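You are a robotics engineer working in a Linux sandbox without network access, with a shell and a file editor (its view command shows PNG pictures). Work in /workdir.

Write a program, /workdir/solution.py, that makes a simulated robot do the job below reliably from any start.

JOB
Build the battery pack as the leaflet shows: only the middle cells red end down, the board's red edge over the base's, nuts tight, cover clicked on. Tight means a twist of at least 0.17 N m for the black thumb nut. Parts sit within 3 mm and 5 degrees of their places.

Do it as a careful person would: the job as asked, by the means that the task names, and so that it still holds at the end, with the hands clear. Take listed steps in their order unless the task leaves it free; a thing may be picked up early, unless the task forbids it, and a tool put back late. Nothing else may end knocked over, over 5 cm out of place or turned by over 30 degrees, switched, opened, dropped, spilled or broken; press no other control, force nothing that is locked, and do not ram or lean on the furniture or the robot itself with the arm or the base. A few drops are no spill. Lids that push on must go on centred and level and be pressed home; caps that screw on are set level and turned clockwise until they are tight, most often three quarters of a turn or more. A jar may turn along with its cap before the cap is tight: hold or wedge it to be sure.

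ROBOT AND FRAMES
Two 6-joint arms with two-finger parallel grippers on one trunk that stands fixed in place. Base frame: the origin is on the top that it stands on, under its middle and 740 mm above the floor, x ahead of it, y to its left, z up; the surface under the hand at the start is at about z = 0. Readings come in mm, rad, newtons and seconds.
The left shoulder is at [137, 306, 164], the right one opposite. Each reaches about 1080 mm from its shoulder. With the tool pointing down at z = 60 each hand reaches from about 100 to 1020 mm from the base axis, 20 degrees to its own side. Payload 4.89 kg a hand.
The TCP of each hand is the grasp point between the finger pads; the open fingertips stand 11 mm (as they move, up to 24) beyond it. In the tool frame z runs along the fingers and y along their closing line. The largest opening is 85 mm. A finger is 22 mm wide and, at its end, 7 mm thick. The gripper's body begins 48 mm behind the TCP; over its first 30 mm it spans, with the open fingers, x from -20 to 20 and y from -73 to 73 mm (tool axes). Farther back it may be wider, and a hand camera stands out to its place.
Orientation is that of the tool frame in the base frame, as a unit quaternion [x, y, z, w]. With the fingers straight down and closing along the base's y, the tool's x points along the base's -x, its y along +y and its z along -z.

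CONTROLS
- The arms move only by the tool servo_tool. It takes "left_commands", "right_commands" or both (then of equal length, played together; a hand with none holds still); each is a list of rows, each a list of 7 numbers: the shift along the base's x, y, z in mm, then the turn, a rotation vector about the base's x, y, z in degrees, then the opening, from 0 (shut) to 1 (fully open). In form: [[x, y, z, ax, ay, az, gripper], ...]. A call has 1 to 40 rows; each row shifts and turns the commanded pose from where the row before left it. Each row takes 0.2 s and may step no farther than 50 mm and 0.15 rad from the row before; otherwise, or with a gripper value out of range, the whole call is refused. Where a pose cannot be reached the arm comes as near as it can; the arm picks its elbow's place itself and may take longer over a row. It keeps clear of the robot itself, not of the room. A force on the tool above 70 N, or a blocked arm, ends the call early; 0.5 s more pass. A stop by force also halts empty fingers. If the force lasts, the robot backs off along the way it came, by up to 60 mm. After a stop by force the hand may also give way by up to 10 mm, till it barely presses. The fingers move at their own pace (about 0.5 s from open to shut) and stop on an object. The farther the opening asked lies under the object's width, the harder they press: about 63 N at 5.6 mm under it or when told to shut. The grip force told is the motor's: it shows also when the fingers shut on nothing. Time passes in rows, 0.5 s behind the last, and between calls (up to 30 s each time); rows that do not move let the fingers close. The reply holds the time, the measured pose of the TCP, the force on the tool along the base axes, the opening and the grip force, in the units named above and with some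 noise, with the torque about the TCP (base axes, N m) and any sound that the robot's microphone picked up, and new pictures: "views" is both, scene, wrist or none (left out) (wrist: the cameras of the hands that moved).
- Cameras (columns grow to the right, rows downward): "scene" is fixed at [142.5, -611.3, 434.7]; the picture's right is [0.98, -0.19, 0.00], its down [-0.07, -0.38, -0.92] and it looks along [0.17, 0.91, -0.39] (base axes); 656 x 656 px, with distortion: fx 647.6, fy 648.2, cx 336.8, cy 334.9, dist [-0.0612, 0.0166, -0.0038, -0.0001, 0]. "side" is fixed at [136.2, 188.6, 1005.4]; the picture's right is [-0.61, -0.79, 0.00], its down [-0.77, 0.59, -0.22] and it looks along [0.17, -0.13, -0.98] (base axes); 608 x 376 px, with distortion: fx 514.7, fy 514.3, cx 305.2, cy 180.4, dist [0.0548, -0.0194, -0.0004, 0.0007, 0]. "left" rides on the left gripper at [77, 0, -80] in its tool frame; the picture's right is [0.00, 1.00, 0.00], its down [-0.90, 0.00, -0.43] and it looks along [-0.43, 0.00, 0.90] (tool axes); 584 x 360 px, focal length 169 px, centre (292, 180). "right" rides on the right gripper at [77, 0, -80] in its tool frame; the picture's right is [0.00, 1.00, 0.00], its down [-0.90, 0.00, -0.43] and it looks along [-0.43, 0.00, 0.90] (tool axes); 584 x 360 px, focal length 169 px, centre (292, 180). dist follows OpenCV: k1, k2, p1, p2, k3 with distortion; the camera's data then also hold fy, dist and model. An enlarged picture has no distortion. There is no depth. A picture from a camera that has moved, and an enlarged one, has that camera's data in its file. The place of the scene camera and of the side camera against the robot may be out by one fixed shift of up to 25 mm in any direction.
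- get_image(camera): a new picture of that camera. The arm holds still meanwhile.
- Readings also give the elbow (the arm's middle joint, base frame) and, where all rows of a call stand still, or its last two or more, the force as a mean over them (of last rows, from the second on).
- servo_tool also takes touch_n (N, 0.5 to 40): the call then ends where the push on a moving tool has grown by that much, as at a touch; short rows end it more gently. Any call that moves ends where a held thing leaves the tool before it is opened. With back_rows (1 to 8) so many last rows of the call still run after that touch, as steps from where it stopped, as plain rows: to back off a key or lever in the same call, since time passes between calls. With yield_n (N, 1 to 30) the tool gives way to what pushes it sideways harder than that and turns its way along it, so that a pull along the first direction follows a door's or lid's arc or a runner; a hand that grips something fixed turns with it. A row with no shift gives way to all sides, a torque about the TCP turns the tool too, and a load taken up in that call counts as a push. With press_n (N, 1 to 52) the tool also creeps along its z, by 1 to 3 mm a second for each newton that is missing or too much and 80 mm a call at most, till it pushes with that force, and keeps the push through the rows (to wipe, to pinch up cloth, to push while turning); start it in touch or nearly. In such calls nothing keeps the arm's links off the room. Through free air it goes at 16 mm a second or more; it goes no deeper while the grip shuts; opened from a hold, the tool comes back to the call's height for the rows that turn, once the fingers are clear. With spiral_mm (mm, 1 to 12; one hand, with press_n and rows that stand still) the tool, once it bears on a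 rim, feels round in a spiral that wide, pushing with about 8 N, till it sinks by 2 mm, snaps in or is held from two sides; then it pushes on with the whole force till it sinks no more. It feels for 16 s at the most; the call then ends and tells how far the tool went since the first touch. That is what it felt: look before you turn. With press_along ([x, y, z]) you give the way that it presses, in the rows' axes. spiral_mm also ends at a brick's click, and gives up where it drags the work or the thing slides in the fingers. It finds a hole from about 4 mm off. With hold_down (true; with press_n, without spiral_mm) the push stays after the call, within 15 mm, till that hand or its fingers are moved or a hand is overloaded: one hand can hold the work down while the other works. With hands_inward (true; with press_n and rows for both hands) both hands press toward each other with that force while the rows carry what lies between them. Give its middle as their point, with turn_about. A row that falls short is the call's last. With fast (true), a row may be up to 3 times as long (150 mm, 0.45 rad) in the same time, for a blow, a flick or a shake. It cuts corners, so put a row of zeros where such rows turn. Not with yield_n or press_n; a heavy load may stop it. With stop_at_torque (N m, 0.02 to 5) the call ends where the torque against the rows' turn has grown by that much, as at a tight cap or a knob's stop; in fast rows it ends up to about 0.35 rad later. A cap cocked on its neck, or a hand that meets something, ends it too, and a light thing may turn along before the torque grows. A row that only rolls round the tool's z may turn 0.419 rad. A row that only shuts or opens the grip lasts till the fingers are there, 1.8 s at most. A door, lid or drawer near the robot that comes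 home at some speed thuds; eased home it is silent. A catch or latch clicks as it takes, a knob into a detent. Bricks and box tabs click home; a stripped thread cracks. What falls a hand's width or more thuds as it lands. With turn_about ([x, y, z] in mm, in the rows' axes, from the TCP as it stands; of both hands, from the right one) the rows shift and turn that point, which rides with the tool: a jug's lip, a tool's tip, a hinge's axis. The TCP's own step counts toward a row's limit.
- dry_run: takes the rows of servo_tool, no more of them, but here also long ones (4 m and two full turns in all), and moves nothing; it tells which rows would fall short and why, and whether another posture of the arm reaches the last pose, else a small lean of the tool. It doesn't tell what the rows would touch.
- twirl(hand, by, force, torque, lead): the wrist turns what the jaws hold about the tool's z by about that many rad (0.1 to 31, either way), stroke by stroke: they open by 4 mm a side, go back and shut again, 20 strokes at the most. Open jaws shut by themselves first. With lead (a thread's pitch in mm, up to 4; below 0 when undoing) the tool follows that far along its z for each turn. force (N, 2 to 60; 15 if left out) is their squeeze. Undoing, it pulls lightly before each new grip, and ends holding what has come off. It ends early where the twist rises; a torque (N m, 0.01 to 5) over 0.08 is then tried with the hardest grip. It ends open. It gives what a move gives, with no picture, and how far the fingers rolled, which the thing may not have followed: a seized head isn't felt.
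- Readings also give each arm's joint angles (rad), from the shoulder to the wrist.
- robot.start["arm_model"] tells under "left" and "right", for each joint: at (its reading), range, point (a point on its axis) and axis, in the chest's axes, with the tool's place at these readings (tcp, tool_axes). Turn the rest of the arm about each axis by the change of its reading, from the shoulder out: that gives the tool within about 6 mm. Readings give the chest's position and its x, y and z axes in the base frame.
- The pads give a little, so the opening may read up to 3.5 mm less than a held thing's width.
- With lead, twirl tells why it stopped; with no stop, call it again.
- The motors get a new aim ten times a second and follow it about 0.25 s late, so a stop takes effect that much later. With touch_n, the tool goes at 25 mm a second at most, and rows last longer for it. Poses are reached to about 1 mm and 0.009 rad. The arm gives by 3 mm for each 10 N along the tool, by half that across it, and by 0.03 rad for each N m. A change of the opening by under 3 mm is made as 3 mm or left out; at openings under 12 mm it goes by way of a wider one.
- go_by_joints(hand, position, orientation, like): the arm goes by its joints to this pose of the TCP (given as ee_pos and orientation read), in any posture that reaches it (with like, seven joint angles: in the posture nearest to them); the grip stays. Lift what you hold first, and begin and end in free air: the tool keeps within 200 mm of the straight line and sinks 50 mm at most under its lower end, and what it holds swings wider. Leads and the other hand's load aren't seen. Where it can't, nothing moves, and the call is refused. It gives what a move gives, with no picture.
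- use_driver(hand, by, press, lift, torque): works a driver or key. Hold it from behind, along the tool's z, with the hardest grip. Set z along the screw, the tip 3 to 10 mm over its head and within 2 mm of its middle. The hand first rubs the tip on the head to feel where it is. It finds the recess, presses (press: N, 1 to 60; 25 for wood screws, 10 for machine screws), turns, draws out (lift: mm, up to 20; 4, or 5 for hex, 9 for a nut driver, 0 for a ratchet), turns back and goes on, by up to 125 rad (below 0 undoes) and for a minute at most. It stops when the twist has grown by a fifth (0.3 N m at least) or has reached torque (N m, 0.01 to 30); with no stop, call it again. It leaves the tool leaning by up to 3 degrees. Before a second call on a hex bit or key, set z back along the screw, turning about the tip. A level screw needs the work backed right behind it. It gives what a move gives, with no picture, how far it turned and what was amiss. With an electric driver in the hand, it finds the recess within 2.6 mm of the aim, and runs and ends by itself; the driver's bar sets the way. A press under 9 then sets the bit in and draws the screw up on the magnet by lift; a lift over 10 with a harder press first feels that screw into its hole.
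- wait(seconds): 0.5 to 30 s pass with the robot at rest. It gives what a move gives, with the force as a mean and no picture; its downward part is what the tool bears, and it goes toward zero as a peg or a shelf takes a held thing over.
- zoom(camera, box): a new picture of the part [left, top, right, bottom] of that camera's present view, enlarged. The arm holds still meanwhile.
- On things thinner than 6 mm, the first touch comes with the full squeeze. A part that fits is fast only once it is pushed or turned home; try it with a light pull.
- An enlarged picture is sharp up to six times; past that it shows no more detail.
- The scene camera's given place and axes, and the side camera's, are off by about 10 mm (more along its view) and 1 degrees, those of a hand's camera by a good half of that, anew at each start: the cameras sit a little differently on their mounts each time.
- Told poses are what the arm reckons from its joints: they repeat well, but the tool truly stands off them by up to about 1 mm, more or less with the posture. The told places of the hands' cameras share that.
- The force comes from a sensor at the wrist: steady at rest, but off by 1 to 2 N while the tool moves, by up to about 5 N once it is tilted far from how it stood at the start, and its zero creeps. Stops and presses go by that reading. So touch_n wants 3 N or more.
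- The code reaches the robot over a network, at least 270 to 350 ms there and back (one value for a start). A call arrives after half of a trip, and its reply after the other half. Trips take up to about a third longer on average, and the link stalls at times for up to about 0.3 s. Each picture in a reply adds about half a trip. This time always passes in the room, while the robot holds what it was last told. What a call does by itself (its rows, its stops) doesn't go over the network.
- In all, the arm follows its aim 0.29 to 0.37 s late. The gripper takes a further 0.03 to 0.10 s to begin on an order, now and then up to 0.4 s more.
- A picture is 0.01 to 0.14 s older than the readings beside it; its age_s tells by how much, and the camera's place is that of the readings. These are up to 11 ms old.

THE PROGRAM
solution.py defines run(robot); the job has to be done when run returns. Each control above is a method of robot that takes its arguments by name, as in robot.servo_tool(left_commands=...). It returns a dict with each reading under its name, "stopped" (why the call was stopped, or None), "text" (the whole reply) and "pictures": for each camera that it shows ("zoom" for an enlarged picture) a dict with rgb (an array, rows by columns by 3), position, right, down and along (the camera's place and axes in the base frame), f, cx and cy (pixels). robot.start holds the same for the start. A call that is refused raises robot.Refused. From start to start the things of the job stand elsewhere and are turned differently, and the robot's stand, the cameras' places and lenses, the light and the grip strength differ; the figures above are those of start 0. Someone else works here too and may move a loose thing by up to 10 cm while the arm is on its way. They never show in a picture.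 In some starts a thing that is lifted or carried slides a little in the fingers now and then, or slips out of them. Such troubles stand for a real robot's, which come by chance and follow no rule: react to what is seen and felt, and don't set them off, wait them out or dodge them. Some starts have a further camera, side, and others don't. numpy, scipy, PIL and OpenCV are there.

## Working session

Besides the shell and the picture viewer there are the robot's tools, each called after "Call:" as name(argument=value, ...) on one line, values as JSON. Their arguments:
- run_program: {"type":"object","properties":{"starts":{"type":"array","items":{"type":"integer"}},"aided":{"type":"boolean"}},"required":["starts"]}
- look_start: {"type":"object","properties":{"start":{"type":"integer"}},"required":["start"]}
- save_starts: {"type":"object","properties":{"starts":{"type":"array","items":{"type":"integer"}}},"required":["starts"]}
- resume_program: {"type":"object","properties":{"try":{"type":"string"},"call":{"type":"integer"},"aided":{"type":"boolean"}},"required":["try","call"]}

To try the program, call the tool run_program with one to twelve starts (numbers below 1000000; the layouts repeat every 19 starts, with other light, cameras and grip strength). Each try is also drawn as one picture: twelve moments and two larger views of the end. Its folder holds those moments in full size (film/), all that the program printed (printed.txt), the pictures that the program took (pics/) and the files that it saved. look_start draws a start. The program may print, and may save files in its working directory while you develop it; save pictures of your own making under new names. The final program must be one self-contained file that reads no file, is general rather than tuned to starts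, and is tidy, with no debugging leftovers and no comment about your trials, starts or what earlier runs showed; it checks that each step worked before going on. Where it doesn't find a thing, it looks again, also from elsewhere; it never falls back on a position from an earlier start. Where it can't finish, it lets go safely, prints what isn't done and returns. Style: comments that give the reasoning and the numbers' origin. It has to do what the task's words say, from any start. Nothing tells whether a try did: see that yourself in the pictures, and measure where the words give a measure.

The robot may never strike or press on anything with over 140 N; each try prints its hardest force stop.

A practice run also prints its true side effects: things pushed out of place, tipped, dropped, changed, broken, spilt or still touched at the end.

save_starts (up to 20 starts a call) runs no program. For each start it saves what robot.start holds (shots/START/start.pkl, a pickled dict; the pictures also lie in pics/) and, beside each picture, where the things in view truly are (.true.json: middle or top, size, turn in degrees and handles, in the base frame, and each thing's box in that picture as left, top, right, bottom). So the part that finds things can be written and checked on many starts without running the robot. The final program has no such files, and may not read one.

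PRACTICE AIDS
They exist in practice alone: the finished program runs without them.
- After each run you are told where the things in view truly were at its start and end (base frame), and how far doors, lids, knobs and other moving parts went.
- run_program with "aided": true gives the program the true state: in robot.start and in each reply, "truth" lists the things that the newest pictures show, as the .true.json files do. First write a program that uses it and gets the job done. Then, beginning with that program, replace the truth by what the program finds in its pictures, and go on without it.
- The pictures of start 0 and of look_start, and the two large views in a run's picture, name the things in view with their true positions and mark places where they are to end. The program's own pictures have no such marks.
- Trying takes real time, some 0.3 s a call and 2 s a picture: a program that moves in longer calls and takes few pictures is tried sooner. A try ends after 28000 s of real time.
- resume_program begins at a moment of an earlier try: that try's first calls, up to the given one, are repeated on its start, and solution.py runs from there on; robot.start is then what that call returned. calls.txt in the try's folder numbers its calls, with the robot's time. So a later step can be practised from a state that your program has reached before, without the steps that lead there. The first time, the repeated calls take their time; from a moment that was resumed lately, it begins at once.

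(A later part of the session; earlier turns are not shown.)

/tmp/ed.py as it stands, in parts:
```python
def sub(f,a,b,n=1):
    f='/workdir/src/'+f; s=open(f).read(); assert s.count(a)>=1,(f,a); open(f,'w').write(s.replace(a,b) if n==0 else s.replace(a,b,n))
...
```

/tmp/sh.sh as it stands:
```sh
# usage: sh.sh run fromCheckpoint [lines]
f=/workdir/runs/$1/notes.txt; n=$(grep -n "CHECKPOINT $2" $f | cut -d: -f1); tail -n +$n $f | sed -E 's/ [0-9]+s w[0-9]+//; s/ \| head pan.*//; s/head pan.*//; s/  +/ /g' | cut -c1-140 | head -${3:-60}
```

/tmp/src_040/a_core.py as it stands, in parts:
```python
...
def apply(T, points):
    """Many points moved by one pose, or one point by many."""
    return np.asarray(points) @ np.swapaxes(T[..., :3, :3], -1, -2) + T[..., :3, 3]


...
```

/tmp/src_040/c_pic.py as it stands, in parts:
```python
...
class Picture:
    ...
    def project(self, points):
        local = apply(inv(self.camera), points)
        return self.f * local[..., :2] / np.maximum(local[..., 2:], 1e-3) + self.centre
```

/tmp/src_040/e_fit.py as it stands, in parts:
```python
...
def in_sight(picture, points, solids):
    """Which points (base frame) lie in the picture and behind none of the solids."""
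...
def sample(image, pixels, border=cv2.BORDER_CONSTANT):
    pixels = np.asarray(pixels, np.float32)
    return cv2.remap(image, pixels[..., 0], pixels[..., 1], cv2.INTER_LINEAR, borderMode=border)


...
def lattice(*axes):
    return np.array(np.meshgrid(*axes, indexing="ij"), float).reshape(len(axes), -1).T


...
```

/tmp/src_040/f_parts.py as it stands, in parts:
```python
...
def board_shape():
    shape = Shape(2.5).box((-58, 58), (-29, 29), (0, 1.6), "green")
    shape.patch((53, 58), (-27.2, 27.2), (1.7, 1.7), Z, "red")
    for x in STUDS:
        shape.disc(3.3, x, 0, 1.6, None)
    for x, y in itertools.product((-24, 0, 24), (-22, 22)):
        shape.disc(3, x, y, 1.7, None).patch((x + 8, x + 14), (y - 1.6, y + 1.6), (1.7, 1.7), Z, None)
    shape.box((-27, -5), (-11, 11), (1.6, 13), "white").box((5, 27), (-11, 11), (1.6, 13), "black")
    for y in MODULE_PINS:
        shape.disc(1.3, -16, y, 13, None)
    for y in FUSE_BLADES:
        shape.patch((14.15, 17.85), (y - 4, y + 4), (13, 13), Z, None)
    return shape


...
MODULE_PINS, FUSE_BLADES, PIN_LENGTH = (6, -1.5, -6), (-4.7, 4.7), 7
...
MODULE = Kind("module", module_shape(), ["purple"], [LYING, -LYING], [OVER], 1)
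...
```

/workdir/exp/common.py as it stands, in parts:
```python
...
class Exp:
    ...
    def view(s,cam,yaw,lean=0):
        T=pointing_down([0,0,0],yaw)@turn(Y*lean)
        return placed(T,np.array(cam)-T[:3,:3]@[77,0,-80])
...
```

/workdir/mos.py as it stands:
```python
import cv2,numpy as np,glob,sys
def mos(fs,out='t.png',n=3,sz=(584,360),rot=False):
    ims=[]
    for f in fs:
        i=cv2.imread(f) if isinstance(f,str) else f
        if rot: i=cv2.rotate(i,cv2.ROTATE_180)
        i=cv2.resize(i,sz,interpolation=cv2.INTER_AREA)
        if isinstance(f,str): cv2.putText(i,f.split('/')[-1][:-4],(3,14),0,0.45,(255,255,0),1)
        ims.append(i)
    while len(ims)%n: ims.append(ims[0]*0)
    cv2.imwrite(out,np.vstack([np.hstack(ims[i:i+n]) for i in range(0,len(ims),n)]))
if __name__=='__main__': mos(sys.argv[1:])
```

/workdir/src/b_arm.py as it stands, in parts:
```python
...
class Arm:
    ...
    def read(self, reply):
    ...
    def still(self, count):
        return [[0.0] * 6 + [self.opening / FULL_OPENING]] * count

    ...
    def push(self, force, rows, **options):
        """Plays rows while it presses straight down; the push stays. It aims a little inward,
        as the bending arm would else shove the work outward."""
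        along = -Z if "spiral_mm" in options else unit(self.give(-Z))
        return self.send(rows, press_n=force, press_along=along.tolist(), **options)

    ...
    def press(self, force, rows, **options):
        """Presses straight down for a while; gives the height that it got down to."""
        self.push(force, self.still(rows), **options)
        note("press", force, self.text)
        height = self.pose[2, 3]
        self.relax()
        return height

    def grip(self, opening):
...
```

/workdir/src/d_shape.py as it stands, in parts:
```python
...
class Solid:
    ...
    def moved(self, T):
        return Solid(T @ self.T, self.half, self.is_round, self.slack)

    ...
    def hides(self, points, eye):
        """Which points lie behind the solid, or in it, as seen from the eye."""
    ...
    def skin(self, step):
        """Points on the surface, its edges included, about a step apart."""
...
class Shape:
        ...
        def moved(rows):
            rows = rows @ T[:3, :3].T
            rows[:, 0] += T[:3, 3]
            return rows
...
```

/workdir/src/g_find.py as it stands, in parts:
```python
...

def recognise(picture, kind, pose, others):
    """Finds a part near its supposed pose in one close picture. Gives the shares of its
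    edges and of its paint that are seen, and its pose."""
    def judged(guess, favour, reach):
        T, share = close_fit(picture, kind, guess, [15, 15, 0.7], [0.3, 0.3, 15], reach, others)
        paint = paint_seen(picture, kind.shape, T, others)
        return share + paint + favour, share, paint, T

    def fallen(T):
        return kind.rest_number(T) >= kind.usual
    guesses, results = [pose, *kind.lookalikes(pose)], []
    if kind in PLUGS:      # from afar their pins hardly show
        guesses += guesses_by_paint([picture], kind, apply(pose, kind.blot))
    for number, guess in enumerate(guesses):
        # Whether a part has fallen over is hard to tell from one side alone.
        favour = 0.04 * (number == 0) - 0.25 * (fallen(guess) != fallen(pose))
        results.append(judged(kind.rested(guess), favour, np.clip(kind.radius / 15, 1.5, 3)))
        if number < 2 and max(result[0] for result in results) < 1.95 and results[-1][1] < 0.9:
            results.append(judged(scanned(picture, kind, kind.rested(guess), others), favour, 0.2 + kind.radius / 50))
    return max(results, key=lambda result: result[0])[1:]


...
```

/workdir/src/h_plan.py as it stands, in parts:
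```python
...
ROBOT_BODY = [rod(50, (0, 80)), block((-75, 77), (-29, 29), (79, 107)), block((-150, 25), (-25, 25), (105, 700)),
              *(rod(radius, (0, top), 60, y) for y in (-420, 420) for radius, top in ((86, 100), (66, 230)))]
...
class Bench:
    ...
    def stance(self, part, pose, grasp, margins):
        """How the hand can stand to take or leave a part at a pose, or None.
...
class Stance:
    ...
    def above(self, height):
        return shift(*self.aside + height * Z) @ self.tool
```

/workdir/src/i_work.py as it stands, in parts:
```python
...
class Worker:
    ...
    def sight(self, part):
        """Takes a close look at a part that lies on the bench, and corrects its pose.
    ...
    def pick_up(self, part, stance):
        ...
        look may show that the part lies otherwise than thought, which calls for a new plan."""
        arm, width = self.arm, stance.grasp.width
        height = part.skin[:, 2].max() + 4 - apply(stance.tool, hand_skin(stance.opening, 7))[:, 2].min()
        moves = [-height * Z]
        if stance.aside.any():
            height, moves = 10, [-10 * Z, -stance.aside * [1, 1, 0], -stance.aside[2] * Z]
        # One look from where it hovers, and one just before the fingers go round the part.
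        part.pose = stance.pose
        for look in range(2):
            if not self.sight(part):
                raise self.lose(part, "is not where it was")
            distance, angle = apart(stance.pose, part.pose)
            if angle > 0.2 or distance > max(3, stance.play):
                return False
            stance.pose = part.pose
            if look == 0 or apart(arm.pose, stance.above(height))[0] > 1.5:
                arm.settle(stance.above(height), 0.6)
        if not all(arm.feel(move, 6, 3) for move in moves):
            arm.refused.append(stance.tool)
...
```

View /tmp/m.png

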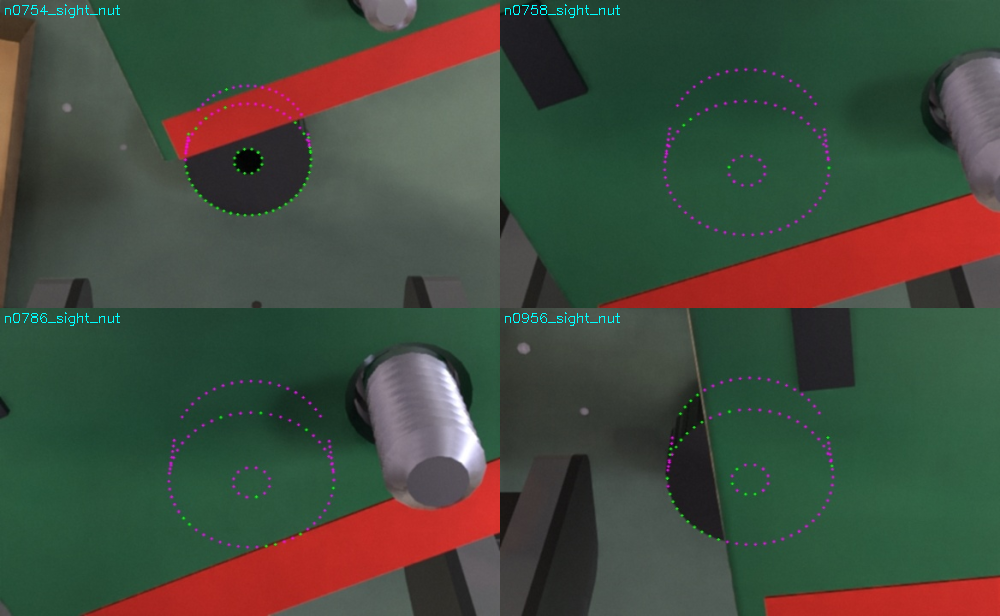

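```bash
cd /workdir; cat src/i_zplan.py src/h_plan.py
```

```text
# ---------------------------------------------------------------------------------------
# Choosing grasps
# ---------------------------------------------------------------------------------------

class Planner:
    """Finds the next transfer that brings one of some like parts nearer to a goal pose.

    Where no firm grasp fits both the part as it lies and the goal, the part is set down in
    the open on the way, once or twice, and taken anew. With no goal, any open place will do.
    play: the least room that the hand has to have as it takes the part."""

    def __init__(self, worker, bench, parts, goal, play=0):
        self.worker, self.bench, self.parts, self.goal, self.play = worker, bench, parts, goal, play
        self.kind, self.reached = parts[0].kind, {}
        self.grasps = GRASPS[self.kind]
        for name in ("stopovers", "stances", "leads_on", "serves"):
            setattr(self, name, lru_cache(None)(getattr(self, name)))

    def stopovers(self, part):
        """The part as it could be set down in the open."""
        poses = [shift(*spot) @ turn(Z * yaw) @ rest for spot in self.bench.free_spots(part)
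                 for rest in self.kind.rests for yaw in self.kind.yaws(rest, 12)]
        return [place for place in (Part(self.kind, T) for T in poses) if self.bench.room(place.skin, [part]) > 8
                and all(sweep.distance(place.skin).min() > 0 for sweep in SHOULDER_SWEEPS)]

    def stances(self, part, place, grasp, picking):
        """The hand's stances at a part that is at some place (None: at the goal), roomiest first."""
        pose = self.goal if place is None else place.pose
        found = self.bench.stances(part, pose, grasp, PICK_MARGINS if picking else RELEASE_MARGINS)
        # For a pick the camera has to look down on the part.
        return sorted((s for s in found if not picking or s.tool[2, 0] > -0.5 and s.play > self.play), key=lambda s: -s.play)

    def stands(self, arm, part, stance):
        """Whether an arm can take a stance with some bend left in its elbow. Only of the arm at
        work can the robot be asked."""
        if (arm, stance) not in self.reached:
            way = self.worker.approach(arm, stance)
            q = way and way[-1][1]
            fits = way and q[2] > 0.7 and self.bench.arm_room(arm, q, [part]) > 3 and not arm.was_refused(stance.tool)
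            self.reached[arm, stance] = way if fits else None
        way = self.reached[arm, stance]
        if isinstance(way, list) and arm is self.worker.arm:
            self.reached[arm, stance] = way = arm.clear_of_robot([T for T, _ in way])
            arm.refused += [] if way else [stance.tool]
        return bool(way)

    def serves(self, arm, part, grasp, stops):
        """Whether a part that is held so can get to the goal with so many stopovers."""
        if not stops:
            return grasp.firm and any(self.stands(arm, part, put) for put in self.stances(part, None, grasp, False))
        return any(self.leads_on(part, place, stops - 1) and self.stands(arm, part, put)
                   for place in self.stopovers(part) for put in self.stances(part, place, grasp, False))

    def leads_on(self, part, place, stops):
        """Whether a part can get to the goal from a place, with so many stopovers."""
        if self.goal is None:
            return self.kind.rest_number(place.pose) < self.kind.usual
        return any(self.serves(arm, part, grasp, stops) and self.stands(arm, part, pick)
                   for arm in self.worker.by_readiness() for grasp in self.grasps
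                   for pick in self.stances(part, place, grasp, True))

    def transfers(self, stops):
        """All pairs of stances with one grasp: roomy ones, plain grasps and little turning first."""
        found, now = [], self.worker.arm.pose
        for part, (number, grasp) in itertools.product(self.parts, enumerate(self.grasps)):
            picks = self.stances(part, part, grasp, True)
            places = self.stopovers(part) if stops else [None] * grasp.firm
            for place in places if picks else []:
                for pick, put in itertools.product(picks, self.stances(part, place, grasp, False)):
                    turning = angle_between(now, pick.tool) + angle_between(pick.tool, put.tool)
                    merit = min(pick.play, 6) + min(put.play, 3) - 0.3 * turning - 0.5 * (number // 2)
                    found.append((merit, part, pick, put, place))
        return [transfer[1:] for transfer in sorted(found, key=lambda transfer: -transfer[0])]

    def route(self, arm, part, pick, put, clear):
        """The way to hover over the part, if there is a way on from there with it."""
        there = self.bench.route(arm, arm.pose, arm.q, pick.above(HOVER), opening=pick.opening)
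        down = there and arm.line(*there[-1], pick.tool)
        if down:      # the robot judges a way by the fingers as they stand
            arm.grip(pick.opening)
        if not down or not arm.clear_of_robot([T for T, _ in there + down]):
            self.reached[arm, pick] = False
            return None
        load = apply(inv(pick.grasp.T), self.kind.skin[::3])
        on = self.bench.route(arm, *there[-1], put.above(clear), load, [part], pick.grasp.width)
        if not on or not arm.line(*on[-1], put.tool) or not arm.clear_of_robot([T for T, _ in there + on]):
            self.reached[arm, put] = False
            return None
        return [T for T, _ in there]

    def begin(self, clear=HOVER):
        """Brings a hand over a part. Gives the part, the two stances, and whether the second
        is at the goal, which is come to from so high above. None if there is no way."""
        if self.worker.arm.pose[2, 3] > 190 and self.worker.arm.opening > 50:
            self.worker.arm.grip(40)
        for stops in [1] if self.goal is None else range(3):
            transfers = self.transfers(stops)
            for arm in self.worker.by_readiness():
                for part, pick, put, place in transfers:
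                    def sound():
                        return (self.stands(arm, part, pick) and (not stops or self.leads_on(part, place, stops - 1))
                                and self.stands(arm, part, put))
                    if sound():
                        if arm is not self.worker.arm:
                            self.worker.use(arm)
                            self.serves.cache_clear()
                            self.leads_on.cache_clear()
                        route = sound() and self.route(arm, part, pick, put, HOVER if stops else clear)
                        if route:
                            note("chosen", part.kind.name, arm.side, stops, pick.grasp.lean, pick.opening, round(pick.play, 1), pick.aside, put.opening, round(put.play, 1))
                            arm.follow(route)
                            return part, pick, put, not stops
        return None


# ---------------------------------------------------------------------------------------
# Grasps
# ---------------------------------------------------------------------------------------

class Grasp:
    """A way to hold a part.

    tips: the point between the fingertips, in the part's frame. The fingers point along
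    -up, leaning by so many degrees about the line along which they close. A part is seated
    only from a firm grasp; the others serve to stand it up or to get it out of a corner."""

    def __init__(self, tips, closing, width, lean, up, firm, flip):
        along = apply(turn(closing * radians(lean)), -up)
        closing = -closing if flip else closing
        self.T = frame(np.cross(closing, along), closing, along, tips) @ shift(z=-fingertip(width))
        self.width, self.lean, self.firm = width, abs(lean), firm


def grasps(tips, closing, width, leans=(0,), up=Z, firm=True):
    return [Grasp(tips, closing, width, lean, up, firm, flip) for lean in leans for flip in (False, True)]


def plug_grasps(low, width, firm, others):
    """Grasps for a flat plug that lies on either side. With the fingers leaning, a quarter
    turn brings its pins down. low: the x of the pads' corner next to the bench. The other
    two give the z of the fingertips' middle for each lean."""
    return [grasp for lean, z in {**firm, **others}.items() for side in (-1, 1)
            for grasp in grasps((side * (low + 11 * abs(cos(radians(lean)))), 0, z), Y, width, [side * lean], firm=lean in firm)]


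GRASPS = {
    BASE: grasps((0, 0, 7.5), Y, 62.4),
    HOLDER: [grasp for x in (0, -20, 20) for grasp in grasps((x, 0, 4), Y, 58)]
    + grasps((0, 0, 7), Y, 58, [25], firm=False) + grasps((42, 0, 7), Y, 58, (0, 25, -25), firm=False),
    # Only 15 mm of a cell: the inner finger has to fit between the two rows of cells.
    CELL: [grasp for z, up in ((50, Z), (15, -Z)) for grasp in grasps((0, 0, z), Y, 18, up=up)
           + grasps((0, 0, z - 4 * up[2]), Y, 18, (45, 30, 60), up, firm=False)],
    SPACER: grasps((0, 0, 17), Y, 15) + grasps((1.5, 0, 15), Y, 15, (45, 25), firm=False),
    # The board is thin, so it is held by its two sockets.
    BOARD: grasps((0, 0, 3.8), Y, 22) + grasps((0, 0, 6.5), Y, 22, (-20, 20), firm=False),
    NUT: grasps((0, 0, 8.5), Y, 25) + grasps((-2, 0, 8.5), Y, 25, (20, 35), firm=False),
    MODULE: plug_grasps(-4.5, 26, {45: 3.2, 35: 4.7, 55: 2}, {90: 7, 72: 5, 108: 9, 130: 11, 135: 5.5}) + grasps((0, 0, 4), Y, 26),
    FUSE: plug_grasps(-2, 19, {35: 3.2, 45: 3.7, 55: 4.4}, {90: 6, 72: 2, 108: 11, 130: 12}) + grasps((0, 0, 4), Y, 19),
    # A cover that lies on its side is taken by the ends of its handle.
    COVER: grasps((0, 0, 113.5), Y, 14) + grasps((0, 0, 117), Y, 14, (-25, 25), firm=False) + [
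        grasp for lean in (45, 60, 75, 90) for side in (-1, 1)
        for grasp in grasps((0, side * (90 - lean) / 15, 117 + lean / 10), X, 68, [side * lean], firm=False)],
}


def twins(kind):
    """The moves of a part that leave it as it was. A spacer has two like ends."""
    count = kind.symmetry or 12
    spins = [turn(Z * 2 * pi * i / count) for i in range(count)]
    if kind is SPACER:
        spins += [shift(z=2 * kind.middle[2]) @ turn(Y * pi) @ T for T in spins]
    return spins


@lru_cache(64)
def hand_skin(opening, step):
    """Points on the gripper, closest together on the pads."""
    fingers = finger_solids(opening)
    pads = fingers[0:2] + fingers[5:7]
    return np.vstack([solid.skin(step if solid in pads else 1.5 * step) for solid in fingers]
                     + [solid.skin(3 * step) for solid in HAND_BODY])


# ---------------------------------------------------------------------------------------
# The bench, and ways across it
# ---------------------------------------------------------------------------------------

# The trunk's foot, its plate and its pole, and the two arms' feet.
ROBOT_BODY = [rod(50, (0, 80)), block((-75, 77), (-29, 29), (79, 107)), block((-150, 25), (-25, 25), (105, 700)),
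              *(rod(radius, (0, top), 60, y) for y in (-420, 420) for radius, top in ((86, 100), (66, 230)))]
SHOULDER_SWEEPS = [rod(230, (90, 230), 60, y) for y in (-420, 420)]      # no place for a tall part
HUB = np.array([330, 200, 0])      # over the middle of the bench, on an arm's own side
AMPLE = 15.0                       # more room than this is no better


class Bench:
    """All that is known of what stands on the bench."""

    def __init__(self):
        self.parts, self.columns = [], KDTree([[0, 0, 0]])
        self.blocked = []      # spots that seemed free but were not

    def set_relief(self, points):
        for solid in ROBOT_BODY:
            points = points[solid.distance(points) > 8]
        # What reaches the top of the relief is a leaflet, which leans on to 270 mm.
        points = np.r_[points, points[points[:, 2] > 165] + [20, 0, 45], points[points[:, 2] > 165] + [40, 0, 90]]
        # Only edges are seen, so all that lies under one counts as solid.
        columns = [points[points[:, 2] > z] * [1, 1, 0] + z * Z for z in np.arange(4, 290, 5)]
        self.columns = KDTree(np.unique(np.round(np.vstack([points, *columns]) / 2), axis=0) * 2)

    def with_parts(self, parts):
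        """The bench as it would be with other parts on it."""
        bench = copy(self)
        bench.parts = parts
        return bench

    def distances(self, points, but, reach):
        """For each point, how far it is from anything but the bench top and the given parts."""
        distances = np.minimum(self.columns.query(points, distance_upper_bound=reach)[0], reach)
        solids = [solid for part in self.parts if part not in but for solid in part.solids]
        low, high = points.min(axis=0), points.max(axis=0)
        for solid in solids + ROBOT_BODY:
            size = abs(solid.T[:3, :3]) @ solid.half + reach
            middle = solid.T[:3, 3]
            if (middle - size < high).all() and (middle + size > low).all():
                near = (abs(points - middle) < size).all(axis=1)
                distances[near] = np.minimum(distances[near], solid.distance(points[near]))
        return distances

    def room(self, points, but=()):
        return self.distances(points, but, AMPLE).min()

    def arm_room(self, arm, q, but=()):
        """The room round the arm's shoulder, forearm and three wrist housings, taken as balls."""
        tool, (foot, shoulder, elbow, first, second, _), _ = arm.forward(q)
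        third = apply(tool, -245 * Z)
        centres = np.array([1.1 * shoulder - 0.1 * foot, (elbow + first) / 2, (elbow + 3 * first) / 4,
                            first, (first + second) / 2, second, (second + third) / 2, third])
        return (np.minimum(self.distances(centres, but, 90), centres[:, 2]) - [75, 55, 55, 68, 58, 62, 58, 70]).min()

    def route(self, arm, start, q, goal, load=None, but=(), opening=None):
        """The lowest free way up, across and down, as poses and joint angles, or None.

        load: points on what the hand holds, in the tool frame. Low ways come first, as
        what slips out of the fingers then doesn't fall far."""
        body = hand_skin(round(opening or arm.opening), 7)
        body = body if load is None else np.r_[body, load]
        depth = max(T[2, 3] - apply(T, body)[:, 2].min() for T in (start, goal))
        foot, hub = arm.points[0], HUB * [1, arm.sign, 1]
        for drawn_in, height, by_hub in itertools.product((0, 0.1), (0, 105, 150, 200, 290), (False, True)):
            z = max(height + depth, start[2, 3], goal[2, 3])
            # A stretched arm can't rise without drawing in.
            corners = [placed(T, [*T[:2, 3] + drawn_in * (foot[:2] - T[:2, 3]), z]) for T in (start, goal)]
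            if by_hub:      # the wrist rolls only there, where it has room
                corners[1:1] = [placed(swing((T[:3, 3] - foot) * [1, 1, 0], (hub - foot) * [1, 1, 0])
                                       @ swing(T[:3, 2], -Z) @ T, hub + z * Z) for T in (start, goal)]
            way, last, angles = [], start, q
            for corner in [*corners, goal]:
                line = arm.line(last, angles, corner)
                if line is None:
                    break
                way, (last, angles) = way + line, line[-1]
            else:
                if self.passable(arm, [(start, q), *way], body, z, but):
                    return way
        return None

    def passable(self, arm, way, body, z, but):
        """Whether a way has room: ample on its level stretch, less where it starts and ends."""
        for (A, _), (B, q) in zip(way, way[1:]):
            level = min(A[2, 3], B[2, 3]) > z - 1
            if not np.allclose(A, B, atol=0.01):
                poses = np.array([between(A, B, share, roll_between(A, B)) for share in (0.25, 0.5, 0.75, 1)])
                points = np.vstack([apply(T, body) for T in poses])
                if min(self.room(points, but), points[:, 2].min()) < (10 if level else 2):
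                    return False
                if self.arm_room(arm, q, but) < 3:
                    return False
        return True

    def stance(self, part, pose, grasp, margins):
        """How the hand can stand to take or leave a part at a pose, or None.

        margins: by how much the fingers may open, widest first."""
        tool = pose @ grasp.T
        if tool[2, 2] > 0.1 or apply(tool, hand_skin(grasp.width, 7))[:, 2].min() < 0.3:
            return None
        play, opening = 0.5, None
        for margin in margins:
            wide = min(grasp.width + margin, FULL_OPENING)
            room = self.room(apply(tool, hand_skin(wide, 2.5)), [part])
            if min(room, margin / 2) > play:
                play, opening = min(room, margin / 2), wide
            if room > margin / 2 or room < -margin / 2 - 2:
                break
        if opening is None:
            return None
        # The way out leads straight up, or from under the trunk's plate first to the side.
        hand, ahead = apply(tool, hand_skin(opening, 7)), unit(tool[:3, 2] * [1, 1, 0])
        body = np.r_[hand, apply(pose, part.kind.skin[::3])]
        for rise, aside in ((0, 0 * Z), (6, -45 * ahead), (20, 45 * ahead)):
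            shifts = [rise * Z, rise * Z + aside / 2, *(aside + (rise + more) * Z for more in (0, 30, 60))]
            if all(solid.distance(body + move).min() > 2 for solid in ROBOT_BODY for move in shifts):
                if not rise or all(self.room(hand + move) > 1 for move in shifts):
                    return Stance(pose, grasp, opening, play + room / 10, rise * Z + aside)
        return None

    def stances(self, part, pose, grasp, margins):
        return list(filter(None, (self.stance(part, pose @ twin, grasp, margins) for twin in twins(part.kind))))

    def free_spots(self, part, count=6):
        """Places in the middle of the bench with the most room round them."""
        spots = lattice(np.arange(150, 440, 10), np.arange(-270, 280, 10), [6])
        room, best = self.distances(spots, [part], 150), []
        room = np.minimum(room, self.distances(spots + 90 * Z, [part], 150))
        for spot in self.blocked:
            room = np.minimum(room, norm((spots - spot)[:, :2], axis=1) - 30)
        for _ in range(count):
            best.append(spots[room.argmax()] * [1, 1, 0])
            room[norm(spots - best[-1], axis=1) < 70] = -1
        return best


class Stance:
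    """The hand at a part: the part's pose, the grasp, the fingers' opening, the play that
    this leaves, and the shift by which the hand first leaves."""

    def __init__(self, pose, grasp, opening, play, aside):
        self.pose, self.grasp, self.opening, self.play, self.aside = pose, grasp, opening, play, aside

    @property
    def tool(self):
        return self.pose @ self.grasp.T

    def above(self, height):
        return shift(*self.aside + height * Z) @ self.tool
```

```bash
cd /workdir; cat > /tmp/a.py <<'E'
exec(open('/tmp/ed.py').read())
sub('src/h_plan.py','''    def arm_room(self''','''    def hidden(self, part, stance):
        """The share of a part that other things hide from the camera, just before it is taken."""
        points, eye = apply(stance.pose, part.kind.skin[::7]), apply(stance.above(15), CAMERA)
        near = [other for other in self.parts if other is not part and norm(other.middle - points[0]) < 150]
        solids = [solid for other in near for solid in other.solids] + ROBOT_BODY
        return np.any([solid.hides(points, eye) for solid in solids], axis=0).mean()

    def arm_room(self''')
sub('src/i_zplan.py','''            for place in places if picks else []:
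''','''            hidden = {pick: self.bench.hidden(part, pick) for pick in picks if places}
            for place in places if picks else []:
''')
sub('src/i_zplan.py','''0.5 * (number // 2)
''','''0.5 * (number // 2) - 8 * hidden[pick]
''')
sub('src/i_zplan.py','roomy ones, plain grasps and little turning first.','first those with room, little turning, a plain\n        grasp and a free view.')
sub('src/i_work.py','''        for look in range(2):
            if not self.sight(part):
''','''        hidden = self.bench.hidden(part, stance) > 0.6
        for look in range(1 if hidden else 2):
            if not self.sight(part):
                arm.refused += [stance.tool] if hidden else []
''')
sub('src/b_arm.py','''        """Presses straight down for a while; gives the height that it got down to."""
''','''        """Presses straight down for a while; gives the height that it got down to.

        A hard push is built up in steps. The tool creeps the faster the more force is missing,
        and would else overshoot as a part comes home."""
        for step in range(20, force - 5, 10):
            self.push(step, self.still(4))
''')
E
python - < /tmp/a.py; cat src/d_zhand.py; grep -n "77, 0" src/*; bash /tmp/sh.sh 043_start18 s14 75
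```

```text
# ---------------------------------------------------------------------------------------
# The gripper, in the tool frame
# ---------------------------------------------------------------------------------------

def fingertip(opening):
    """How far the fingertips stand beyond the TCP. They swing on links of 57 mm, which
    gives the stated 11 mm when open and about 24 mm when nearly shut."""
    return (57.15 ** 2 - (opening / 2 - 5) ** 2) ** 0.5 - 32.5


def link(a, b, half_width, half_thickness):
    """A box between two (y, z) points of the tool frame."""
    a, b = np.r_[0, a], np.r_[0, b]
    along = unit(b - a)
    return Solid(frame(X, np.cross(along, X), along, (a + b) / 2),
                 [half_width, half_thickness, norm(b - a) / 2 + half_thickness])


def finger_solids(opening):
    """The pads, their backing and the links, in the tool frame."""
    tip, inner, solids = fingertip(opening), opening / 2, []
    for s in (-1, 1):
        solids += [block((-11, 11), (s * inner, s * (inner + 7)), (tip - 38, tip)),
                   block((-8, 8), (s * (inner + 7), s * (inner + 13.5)), (tip - 38, tip - 6.5)),
                   link((s * (inner + 8), tip - 45), (s * (inner + 26), tip - 51), 14, 7),
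                   link((s * (inner + 26), tip - 51), (s * (56 + opening / 8), tip - 88 - opening / 7), 14, 8),
                   link((s * (inner + 8), tip - 45), (s * 13, -78), 19, 6.5)]
    return solids


def open_pads():
    """The edges of the fully open pads that the hand's own camera sees, in the tool frame:
    22 mm wide, 37.4 long and 6.7 thick, of which 1.6 are rubber, with corners rounded by 5."""
    shape, facing = Shape(1), unit(X - Z)
    for s in (-1, 1):
        for x, y in ((10.9, 44.07), (10.9, 49.2), (-10.9, 42.5)):
            shape.line((x, s * y, -25.4), (x, s * y, 6), facing)
        shape.line((-6, s * 42.5, 11), (6, s * 42.5, 11), facing)
        shape.line((-10, s * 42.5, -26.4), (10, s * 42.5, -26.4), facing)
        shape.line((10.9, s * 44, -26.4), (10.9, s * 48.5, -26.4), facing)
    return shape


PALM = block((-20, 20), (-40, 40), (-105, -48))
HAND_BODY = [PALM, rod(39, (-200, -98)), block((-57, -28), (-19, 19), (-117, -70)),
             block((66, 103), (-14, 14), (-112, -74)), block((35, 75), (-6, 6), (-124, -92))]


904 CHECKPOINT s14
909 chosen module right 0 45 46 8.10 [0. 0. 0.] 36 5.70
911 sight module 0.73 1.00 at [ 396.5 -183.5 7. ] d [ 0.15 0.29 -0. ] r [0.03 0.01 1.42]
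914 sight module 0.89 1.00 at [ 396.4 -184.8 7. ] d [-0.04 -1.34 -0.01] r [154.01 93.12 0.01]
919 chosen module right 0 45 46 9.20 [0. 0. 0.] 36 5.70
921 sight module 0.86 1.00 at [ 396.3 -184.9 7. ] d [-0.15 -0.1 0. ] r [-0.12 -0.04 -0.12]
924 sight module 0.89 1.00 at [ 396.4 -184.6 7. ] d [ 0.17 0.28 -0.02] r [0.1 0.02 0.17]
927 gripped module 26.10 0.00 at [-0.3 0.7 27.9] d [-0.28 0.69 -0.73] r [-0.19 0.1 -0.4 ]
932 sight pack 0.74 0.68 at [284. 56.6 0.1] d [-0.58 1.29 0.05] r [ 0.5 0.36 -0.23]
932 on pack board 0.80 0.49 at [284.9 56.3 79.2] d [-0. 0.21 0.08] r [-0.33 -0.25 0.13]
935 in hand module0.78 0.78 1.00 at [284.1 72. 132.8] d [-0.37 -0.62 -0.15] r [ 0.14 -1.23 0.17]
946 press 24 
948 in hand module0.91 0.91 0.97 at [284.3 71.9 99.3] d [ 0.28 -0.25 0.27] r [-0.09 -0.04 0.07]
948 plug 0 7.11 4.90
949 pull 2.80
950 pull 0.50
951 pull -0.80
960 press 24 
962 in hand module0.91 0.91 0.97 at [283.1 71.7 99.3] d [ 0.03 0.29 -0.04] r [-0.04 0.04 0.07]
962 plug 0.80 7.14 4.90
963 pull 3.00
964 pull -0.80
965 pull -0.80
970 press 24 
972 in hand module0.97 0.97 0.98 at [283.6 72.8 99.8] d [-0.25 0.06 -0.25] r [ 0.09 0.55 -0.11]
972 plug -0.80 7.60 6.50
973 pull 1.60
974 pull -0.50
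975 pull 0.10
983 press 24 
985 in hand module0.97 0.97 0.95 at [282.8 70.5 99.7] d [0.13 0.88 0.03] r [ 0.22 0.17 -0.17]
985 plug 1.60 7.50 5.30
986 pull 0.20
987 pull -0.20
988 pull -0.60
996 press 24 
998 in hand module1.00 1.00 0.99 at [283.5 73.2 99.8] d [ 0.05 0.28 -0.08] r [ 0.1 0.39 -0.07]
998 plug -1.60 7.60 5.00
999 pull 3.40
1000 pull 0.50
1001 pull -0.30
1005 sight pack 0.75 0.70 at [283.8 56.7 0.2] d [-0.21 0.02 0.11] r [-0.38 -0.15 0.35]
1005 on pack board 0.80 0.52 at [284.5 56.6 79.3] d [0. 0.03 0.09] r [-0.17 -0.14 0.14]
1008 in hand module0.84 0.84 1.00 at [283.2 73.1 133.1] d [-0.26 -0.5 -0.09] r [-0.03 0.3 0.24]
1018 press 24 
1020 in hand module0.88 0.88 0.99 at [282.6 73.6 99.8] d [ 0.06 -0.73 0.18] r [-0.26 0.27 0.23]
1020 plug 0 7.53 3.00
1021 pull 0.20
1022 pull -1.00
1023 pull -0.20
1034 press 24 
1036 in hand module0.88 0.88 0.98 at [282.9 71.9 99.7] d [ 0.02 -0.19 0.07] r [-0.04 0.18 0.02]
1036 plug 0.80 7.48 6.60
1037 pull 3.70
1038 pull 0.40
1039 pull 0.00
1046 press 24 
1048 in hand module0.94 0.94 0.98 at [282.5 73.6 99.8] d [ 0.02 0.29 -0.08] r [ 0.06 0.3 -0.04]
1048 plug -0.80 7.60 2.60
1049 pull -0.10
1050 pull -1.10
1051 pull -0.50
1058 press 24 
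1060 in hand module0.88 0.88 0.81 at [283.3 72.1 99.8] d [-0.04 -0.42 0. ] r [ 0.03 0.37 -0.06]
1060 plug 1.60 7.54 5.40
1061 pull 2.50
1062 pull 0.10
1063 pull -0.80
1074 press 24 
1076 in hand module0.97 0.97 0.99 at [282.8 74.1 99.6] d [0.23 0.46 0.05] r [0.03 0.27 0.01]
1076 plug -1.60 7.37 5.60
1077 pull 2.90
1078 pull -0.70
1079 pull -0.30
1080 TROUBLE the module does not go inTraceback (most recent call last):
  File "<stdin>", line 2, in <module>
  File "<string>", line 2, in sub
FileNotFoundError: [Errno 2] No such file or directory: '/workdir/src/src/h_plan.py'
```

```bash
cd /workdir; sed -i "s#'src/#'#g" /tmp/a.py; cat >> /tmp/a.py <<'E'
sub('d_zhand.py','''PALM = block''','''CAMERA = np.array([77, 0, -80])
PALM = block''')
E
python - < /tmp/a.py; bash /tmp/sh.sh 043_start18 s14 140 | tail -n +76; ls runs/043_start18 | grep -E "module" | grep jpg | tr '\n' ' '
```

```text
1088 in hand module0.63 0.63 0.90 at [226.9 261. 62.9] d [ 0.3 -0.22 0.28] r [-0.1 0.15 -0.03]
1095 sight module 0.83 1.00 at [227.4 260.2 7. ] d [ 0.41 -0.25 0.3 ] r [179.58 -0.17 -0.33]
1100 chosen module right 0 45 46 11.50 [0. 0. 0.] 36 5.70
1102 sight module 0.86 1.00 at [227.5 260.4 7. ] d [ 0.12 0.12 -0.02] r [-0.16 0.02 0.56]
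1105 sight module 0.95 1.00 at [227.2 260. 7. ] d [-0.27 -0.34 -0.02] r [0.25 0.05 0.08]
1108 gripped module 26.10 0.00 at [-0.1 0.7 27.9] d [-0.05 0.74 -0.77] r [0.29 0.01 0.13]
1114 sight pack 0.81 0.93 at [283.8 56.5 0.1] d [-0.02 -0.14 -0.12] r [-0.06 -0.18 0.3 ]
1114 on pack board 0.88 0.89 at [284.2 56.5 79.1] d [-0.02 -0.05 0.03] r [-0.12 -0.13 -0.01]
1117 in hand module0.82 0.82 1.00 at [282.3 72.8 132.3] d [-0.02 0.16 -0.18] r [-0.03 0.78 0.1 ]
1126 press 24 heard: snap
1128 in hand module0.88 0.88 0.89 at [282.4 71.3 92.6] d [0.16 0.34 0.1 ] r [ 0.14 0. -0.13]
1128 plug 0 0.56 -0.30
1131 sight pack 0.79 0.89 at [284. 55.6 0.1] d [ 0.18 -0.95 0.01] r [ 0.03 -0.48 0.32]
1131 on pack module 0.99 1.00 at [281.6 71.4 92.1] d [-0.2 -0.01 0. ] r [ 0.29 0.56 -0.23]
1137 on top -0.56
1138 press 50 
1139 pressed -0.96
1141 sight pack 0.71 0.83 at [283.8 55.7 0.1] d [-0.19 0.14 -0.04] r [ 0.11 0.03 -0.08]
1141 on pack module 0.92 1.00 at [281.6 71.4 92.3] d [-0.06 0.01 0.25] r [-0.03 0.2 0.07]
1141 CHECKPOINT s15
1146 chosen cover right 0 0 34 11.50 [0. 0. 0.] 24 6.40
1149 sight cover 0.94 0.99 at [461.8 248.5 -0.9] d [-1.13 0.09 -0.93] r [ 0.45 0.4 -0.15]
1152 sight cover 0.86 1.00 at [462. 248.9 -1. ] d [ 0.23 0.42 -0.03] r [-0.59 -0.14 -0.03]
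1157 gripped cover 13.90 0.00 at [ 0. 0. 138.1] d [ 0.04 0.01 -0.05] r [ 0.19 -0.21 -0.21]
1162 sight pack 0.90 0.74 at [283.3 56.2 0. ] d [-0.51 0.53 -0.02] r [0.32 0.15 0.02]
1165 in hand cover0.80 0.92 0.94 at [281.8 56.1 125.2] d [-1.48 -0.39 1.35] r [ 0.27 0.12 -0.05]
1173 settled cover 0.00 0.00 at [283.4 56.5 248.4] d [ 0.46 0.22 -0.05] r [ 0.29 0.13 -0. ]
1176 down 0.15 [-0.3 -0.7 1.1]
1177 press 50 heard: snap
1181 sight pack 0.96 0.88 at [283.1 55.5 -0.4] d [-0.18 -0.71 -0.42] r [-0.09 0.27 -0.12]
1181 on pack cover 0.95 0.99 at [282.9 55.9 5.2] d [-0.24 0.37 -0.43] r [ 0.26 0.14 -0. ]
1188 on top 0.30
1189 press 50 
1190 pressed 0.10
1192 sight pack 0.97 0.89 at [283.3 55.8 -0.3] d [0.18 0.31 0.07] r [-0.05 -0.03 -0.02]
1192 on pack cover 0.97 1.00 at [283.2 55.8 5.4] d [-0.14 -0.03 -0.33] r [0.03 0.08 0. ]
1192 CHECKPOINT s16
n0911_sight_module.jpg n0914_sight_module.jpg n0921_sight_module.jpg n0924_sight_module.jpg n0935_inhand_module.jpg n0948_inhand_module.jpg n0962_inhand_module.jpg n0972_inhand_module.jpg n0985_inhand_module.jpg n0998_inhand_module.jpg n1008_inhand_module.jpg n1020_inhand_module.jpg n1036_inhand_module.jpg n1048_inhand_module.jpg n1060_inhand_module.jpg n1076_inhand_module.jpg n1088_inhand_module.jpg n1095_sight_module.jpg n1102_sight_module.jpg n1105_sight_module.jpg n1117_inhand_module.jpg n1128_inhand_module.jpg n1131_onpack_module.jpg n1141_onpack_module.jpg 
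```

```bash
cd /workdir; python - <<'E'
from mos import mos
r='runs/043_start18/'
mos([r+f for f in 'n0911_sight_module.jpg n0914_sight_module.jpg n0924_sight_module.jpg n0935_inhand_module.jpg n1105_sight_module.jpg n1117_inhand_module.jpg'.split()],'/tmp/m.png',2,(620,382))
E
grep -n "def module" -A32 src/f_parts.py; grep -n "def lookalikes" -A16 src/f_parts.py
```

```text
75:def module_shape():
76-    shape = Shape(1.2).box((-7, 7), (-13, 13), (0, 14), "purple", 0.8)
77-    # Only a white mark and the middle pin tell its ends apart, so that pin counts threefold.
78-    for y in MODULE_PINS + 2 * MODULE_PINS[1:2]:
79-        shape.cylinder(0.8, (-PIN_LENGTH, 0), None, 0, y, rims=())
80-    return shape.patch((-5.9, 5.9), (-11.5, -7.5), (14.15, 14.15), Z, "grey")
81-
82-
83-def fuse_shape():
84-    shape = Shape(1).box((-2.75, 2.75), (-9.5, 9.5), (0, 13), "yellow", 0.6)
85-    for y in FUSE_BLADES:
86-        shape.box((-0.4, 0.4), (y - 2.6, y + 2.6), (-PIN_LENGTH, 0), None)
87-    return shape
88-
89-
90-def cover_shape():
91-    shape = Shape(4).box((-65, 65), (-35, 35), (0, 111), "orange", 3)
92-    shape.box((-34, 34), (-7, 7), (111, 131), "grey", 3)
93-    for side in (-1, 1):
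94-        shape.patch((-42, 42), (side * 35.1, side * 35.1), (41, 80), side * Y, "grey")
95-    return shape
96-
97-
98-class Kind:
99-    """A sort of part.
100-
101-    paints: the colours by which it is first picked out. rests: the turns from upright in
102-    which it is laid out, and falls: those in which it may lie after a fall. symmetry: how
103-    many turns about its z look alike, 0 for a round part. props: the heights and tilts
104-    (degrees) at which it may be borne, and play: how far off these it may be."""
105-
106-    def __init__(self, name, shape, paints, rests, falls, symmetry, props=((0, 0),), play=(0.7, 0.7)):
107-        self.name, self.shape, self.paints, self.symmetry = name, shape, paints, symmetry
136:    def lookalikes(self, T):
137-        """The pose with the part's ends swapped, if only paint or small pins tell them apart."""
138-        if self is CELL:
139-            return [T @ shift(z=2 * self.middle[2]) @ turn(Y * pi)]
140-        return [T @ turn(Z * pi)] if self in (BOARD, MODULE) else []
141-
142-    def spun_like(self, T, other):
143-        """Of the poses that look just as T does, the one nearest to another."""
144-        if not self.symmetry:
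145-            return placed(swing(other[:3, 2], T[:3, 2]) @ other, T[:3, 3])
146-        spins = [T @ turn(Z * 2 * pi * i / self.symmetry) for i in range(self.symmetry)]
147-        return min(spins, key=lambda spin: angle_between(spin, other))
148-
149-    def yaws(self, rest, count):
150-        """Turns about the vertical, 1/count of a round apart, without those that look alike."""
151-        repeats = (self.symmetry or count) if abs(rest[2, 2]) > 0.9 else 1
152-        return np.arange(max(1, count // repeats)) * 2 * pi / count
```

View /tmp/m.png

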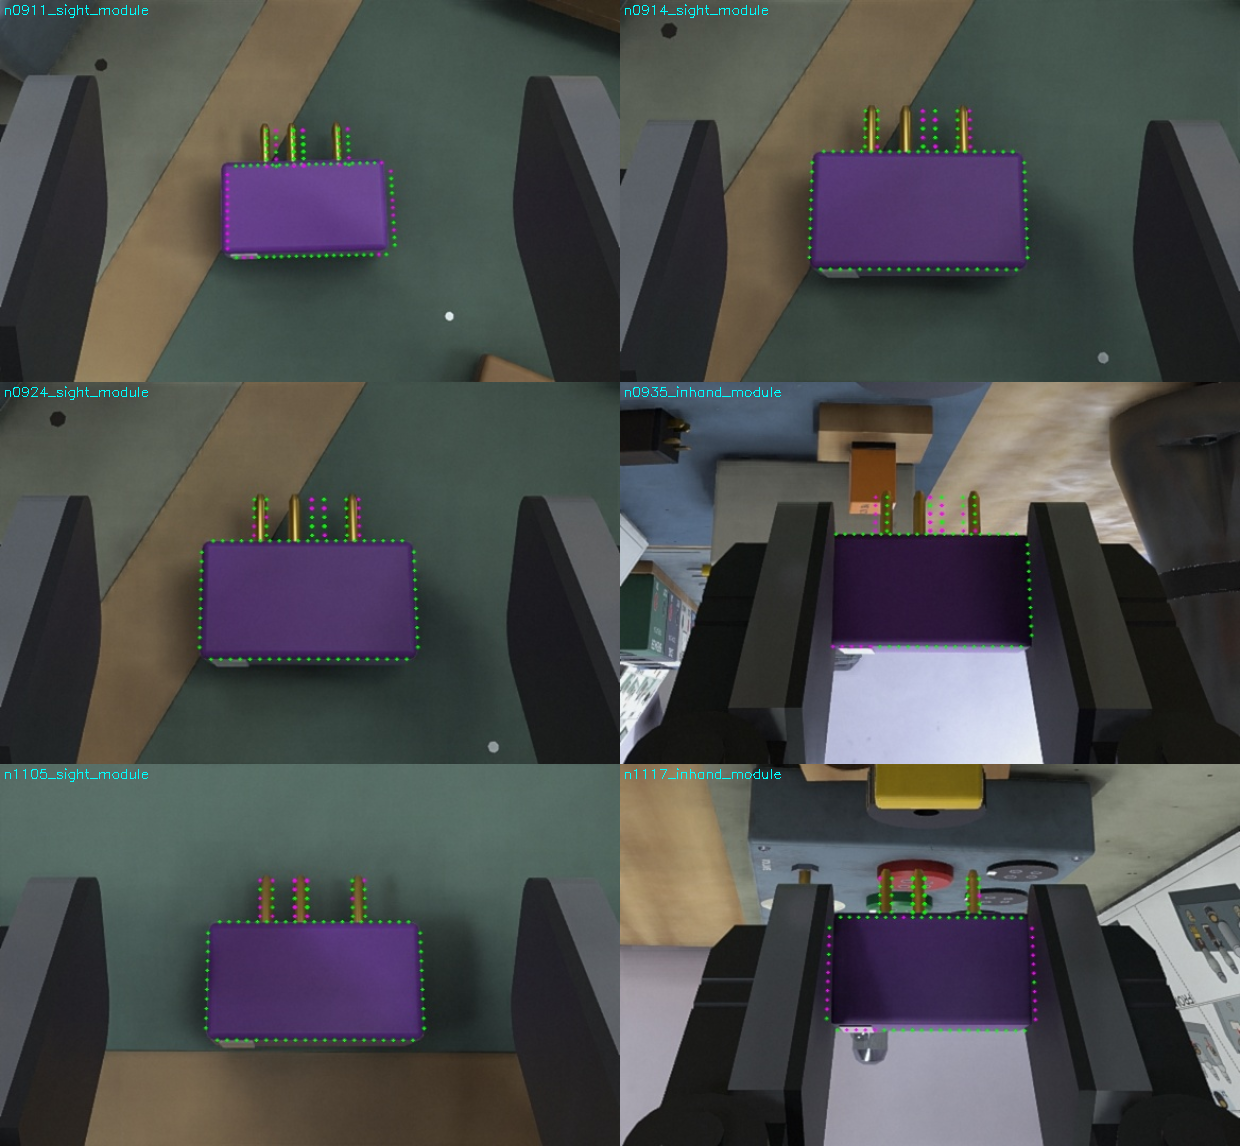

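```bash
cd /workdir; export OMP_NUM_THREADS=1; grep -n "MODULE_PINS =" src/*; cat > /tmp/a.py <<'E'
exec(open('/tmp/ed.py').read())
sub('f_parts.py','''    # Only a white mark and the middle pin tell its ends apart, so that pin counts threefold.
    for y in MODULE_PINS + 2 * MODULE_PINS[1:2]:
''','''    for y in MODULE_PINS:
''')
sub('g_find.py','''def recognise(picture''','''def key_evidence(picture, T, others):
    """Whether the module's middle pin is where a pose has it (toward 1) or on the other side
    of the middle (toward -1), by which of the two places looks more like the outer pins."""
    strip = lattice([0], np.linspace(-0.7, 0.7, 5), np.linspace(1.5 - PIN_LENGTH, -1, 12))
    first, middle, last = MODULE_PINS
    places = [apply(T, strip + y * Y) for y in (first, last, middle, -middle)]
    seen = np.all([in_sight(picture, points, [MODULE.shape.solids[0].moved(T), *others]) for points in places], axis=0)
    if seen.sum() < 15:
        return 0
    looks = sample(picture.smooth, picture.project(np.array(places)[:, seen]))
    here, there = (min(norm(look - outer, axis=1).mean() for outer in looks[:2]) for look in looks[2:])
    return (there - here) / (there + here + 10)


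def recognise(picture''')
sub('g_find.py','''        return share + paint + favour, share, paint, T
''','''        key = 0.4 * key_evidence(picture, T, others) if kind is MODULE else 0
        return share + paint + key + favour, share, paint, T
''')
E
python - < /tmp/a.py; sed -n 80,110p dev.py; cat /tmp/rs.py; ls runs/*/n*_sight_module.pkl | wc -l
```

```text
    T=d['told'];p=Picture(a,dict(rgb=d['rgb'],f=d['f'],cx=d['centre'][0]+.5,cy=d['centre'][1]+.5,right=T[:3,0],down=T[:3,1],along=T[:3,2],position=T[:3,3]))
    p.before,p.after,p.name=d['before'],d['after'],path.split('/')[-1][:-4];return p
def crop(p,point,r,items=(),size=500):
    c=p.project(point);rp=r*p.f/norm(point-p.camera[:3,3]);k=size/2/rp
    M=np.array([[k,0,size/2-k*c[0]],[0,k,size/2-k*c[1]]]);im=cv2.warpAffine(p.rgb[...,::-1].copy(),M,(size,size),flags=cv2.INTER_CUBIC)
    for shape,T in items:
        m=EdgeMatch(p,shape,T,0.5)
        for u,f,o in zip(p.project(apply(T,m.local)),m.found,m.offsets):
            cv2.circle(im,tuple(int(v) for v in (M@[*u,1])*8),12,(0,255,0) if f and abs(o)<1 else (255,0,255),-1,cv2.LINE_AA,3)
    return im

def ckpt(path):
    g=globals();d={'kind'+k.name:k for k in NEEDED};d.update({f'step{i}':s for i,s in enumerate(STEPS)})
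    d.update({k:v for k,v in g.items() if isinstance(v,type)});d['robot']=None
    class U(pickle.Unpickler):
        def persistent_load(s,k): return d[k]
    return U(open(path,'rb')).load()[1]
def bench_image(b,extra=()):
    im=cloud_image(b.bench.columns.data,b.bench.parts)
    for pts in extra:
        for x,y,z in pts: cv2.circle(im,(int(599-y),int(639-x)),1,(255,255,255) if z<60 else (255,0,255),-1)
    return im
import os,time,re
exec(open('dev.py').read())
def note(*a): pass
for run in os.environ['R'].split():
    lines=open(f'runs/{run}/notes.txt').read().split('\n'); done=0
    for l in lines:
        w=l.split()
        if len(w)>2 and w[1]=='CHECKPOINT' and w[2]!='stock': done=int(w[2][1:]); b=ckpt(f'runs/{run}/{w[2]}.ckpt'); extra=0
        if len(w)>3 and w[3] in('down','plug'): extra=1
        if len(w)>5 and w[3]=='sight':
            name=w[4].split('[')[0]; old=float(w[5])
            if old>float(os.environ.get('MAX',1)) or name not in os.environ.get('K',name): continue
            p=kept(f'runs/{run}/n{int(w[0]):04d}_sight_{name}.pkl'); K=KINDS.get(name) or pack_kind(STEPS[:done+extra])
            part=Part(K,p.before); oth=[s for o in b.bench.parts if 25<norm(o.middle-part.middle)<200 and (o is not b.pack or name not in('pack','base')) for s in o.solids]+hiding(K,p.before)
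            t=time.time(); s,pa,T=recognise(p,K,p.before,oth); T=K.spun_like(T,p.before)
            print(w[0],name,'old',w[5],w[6],'new %.2f %.2f'%(s,pa),(T[:3,3]-p.before[:3,3]).round(1),round(np.degrees(angle_between(T,p.before)),1),'t%.1f'%(time.time()-t))
179
```

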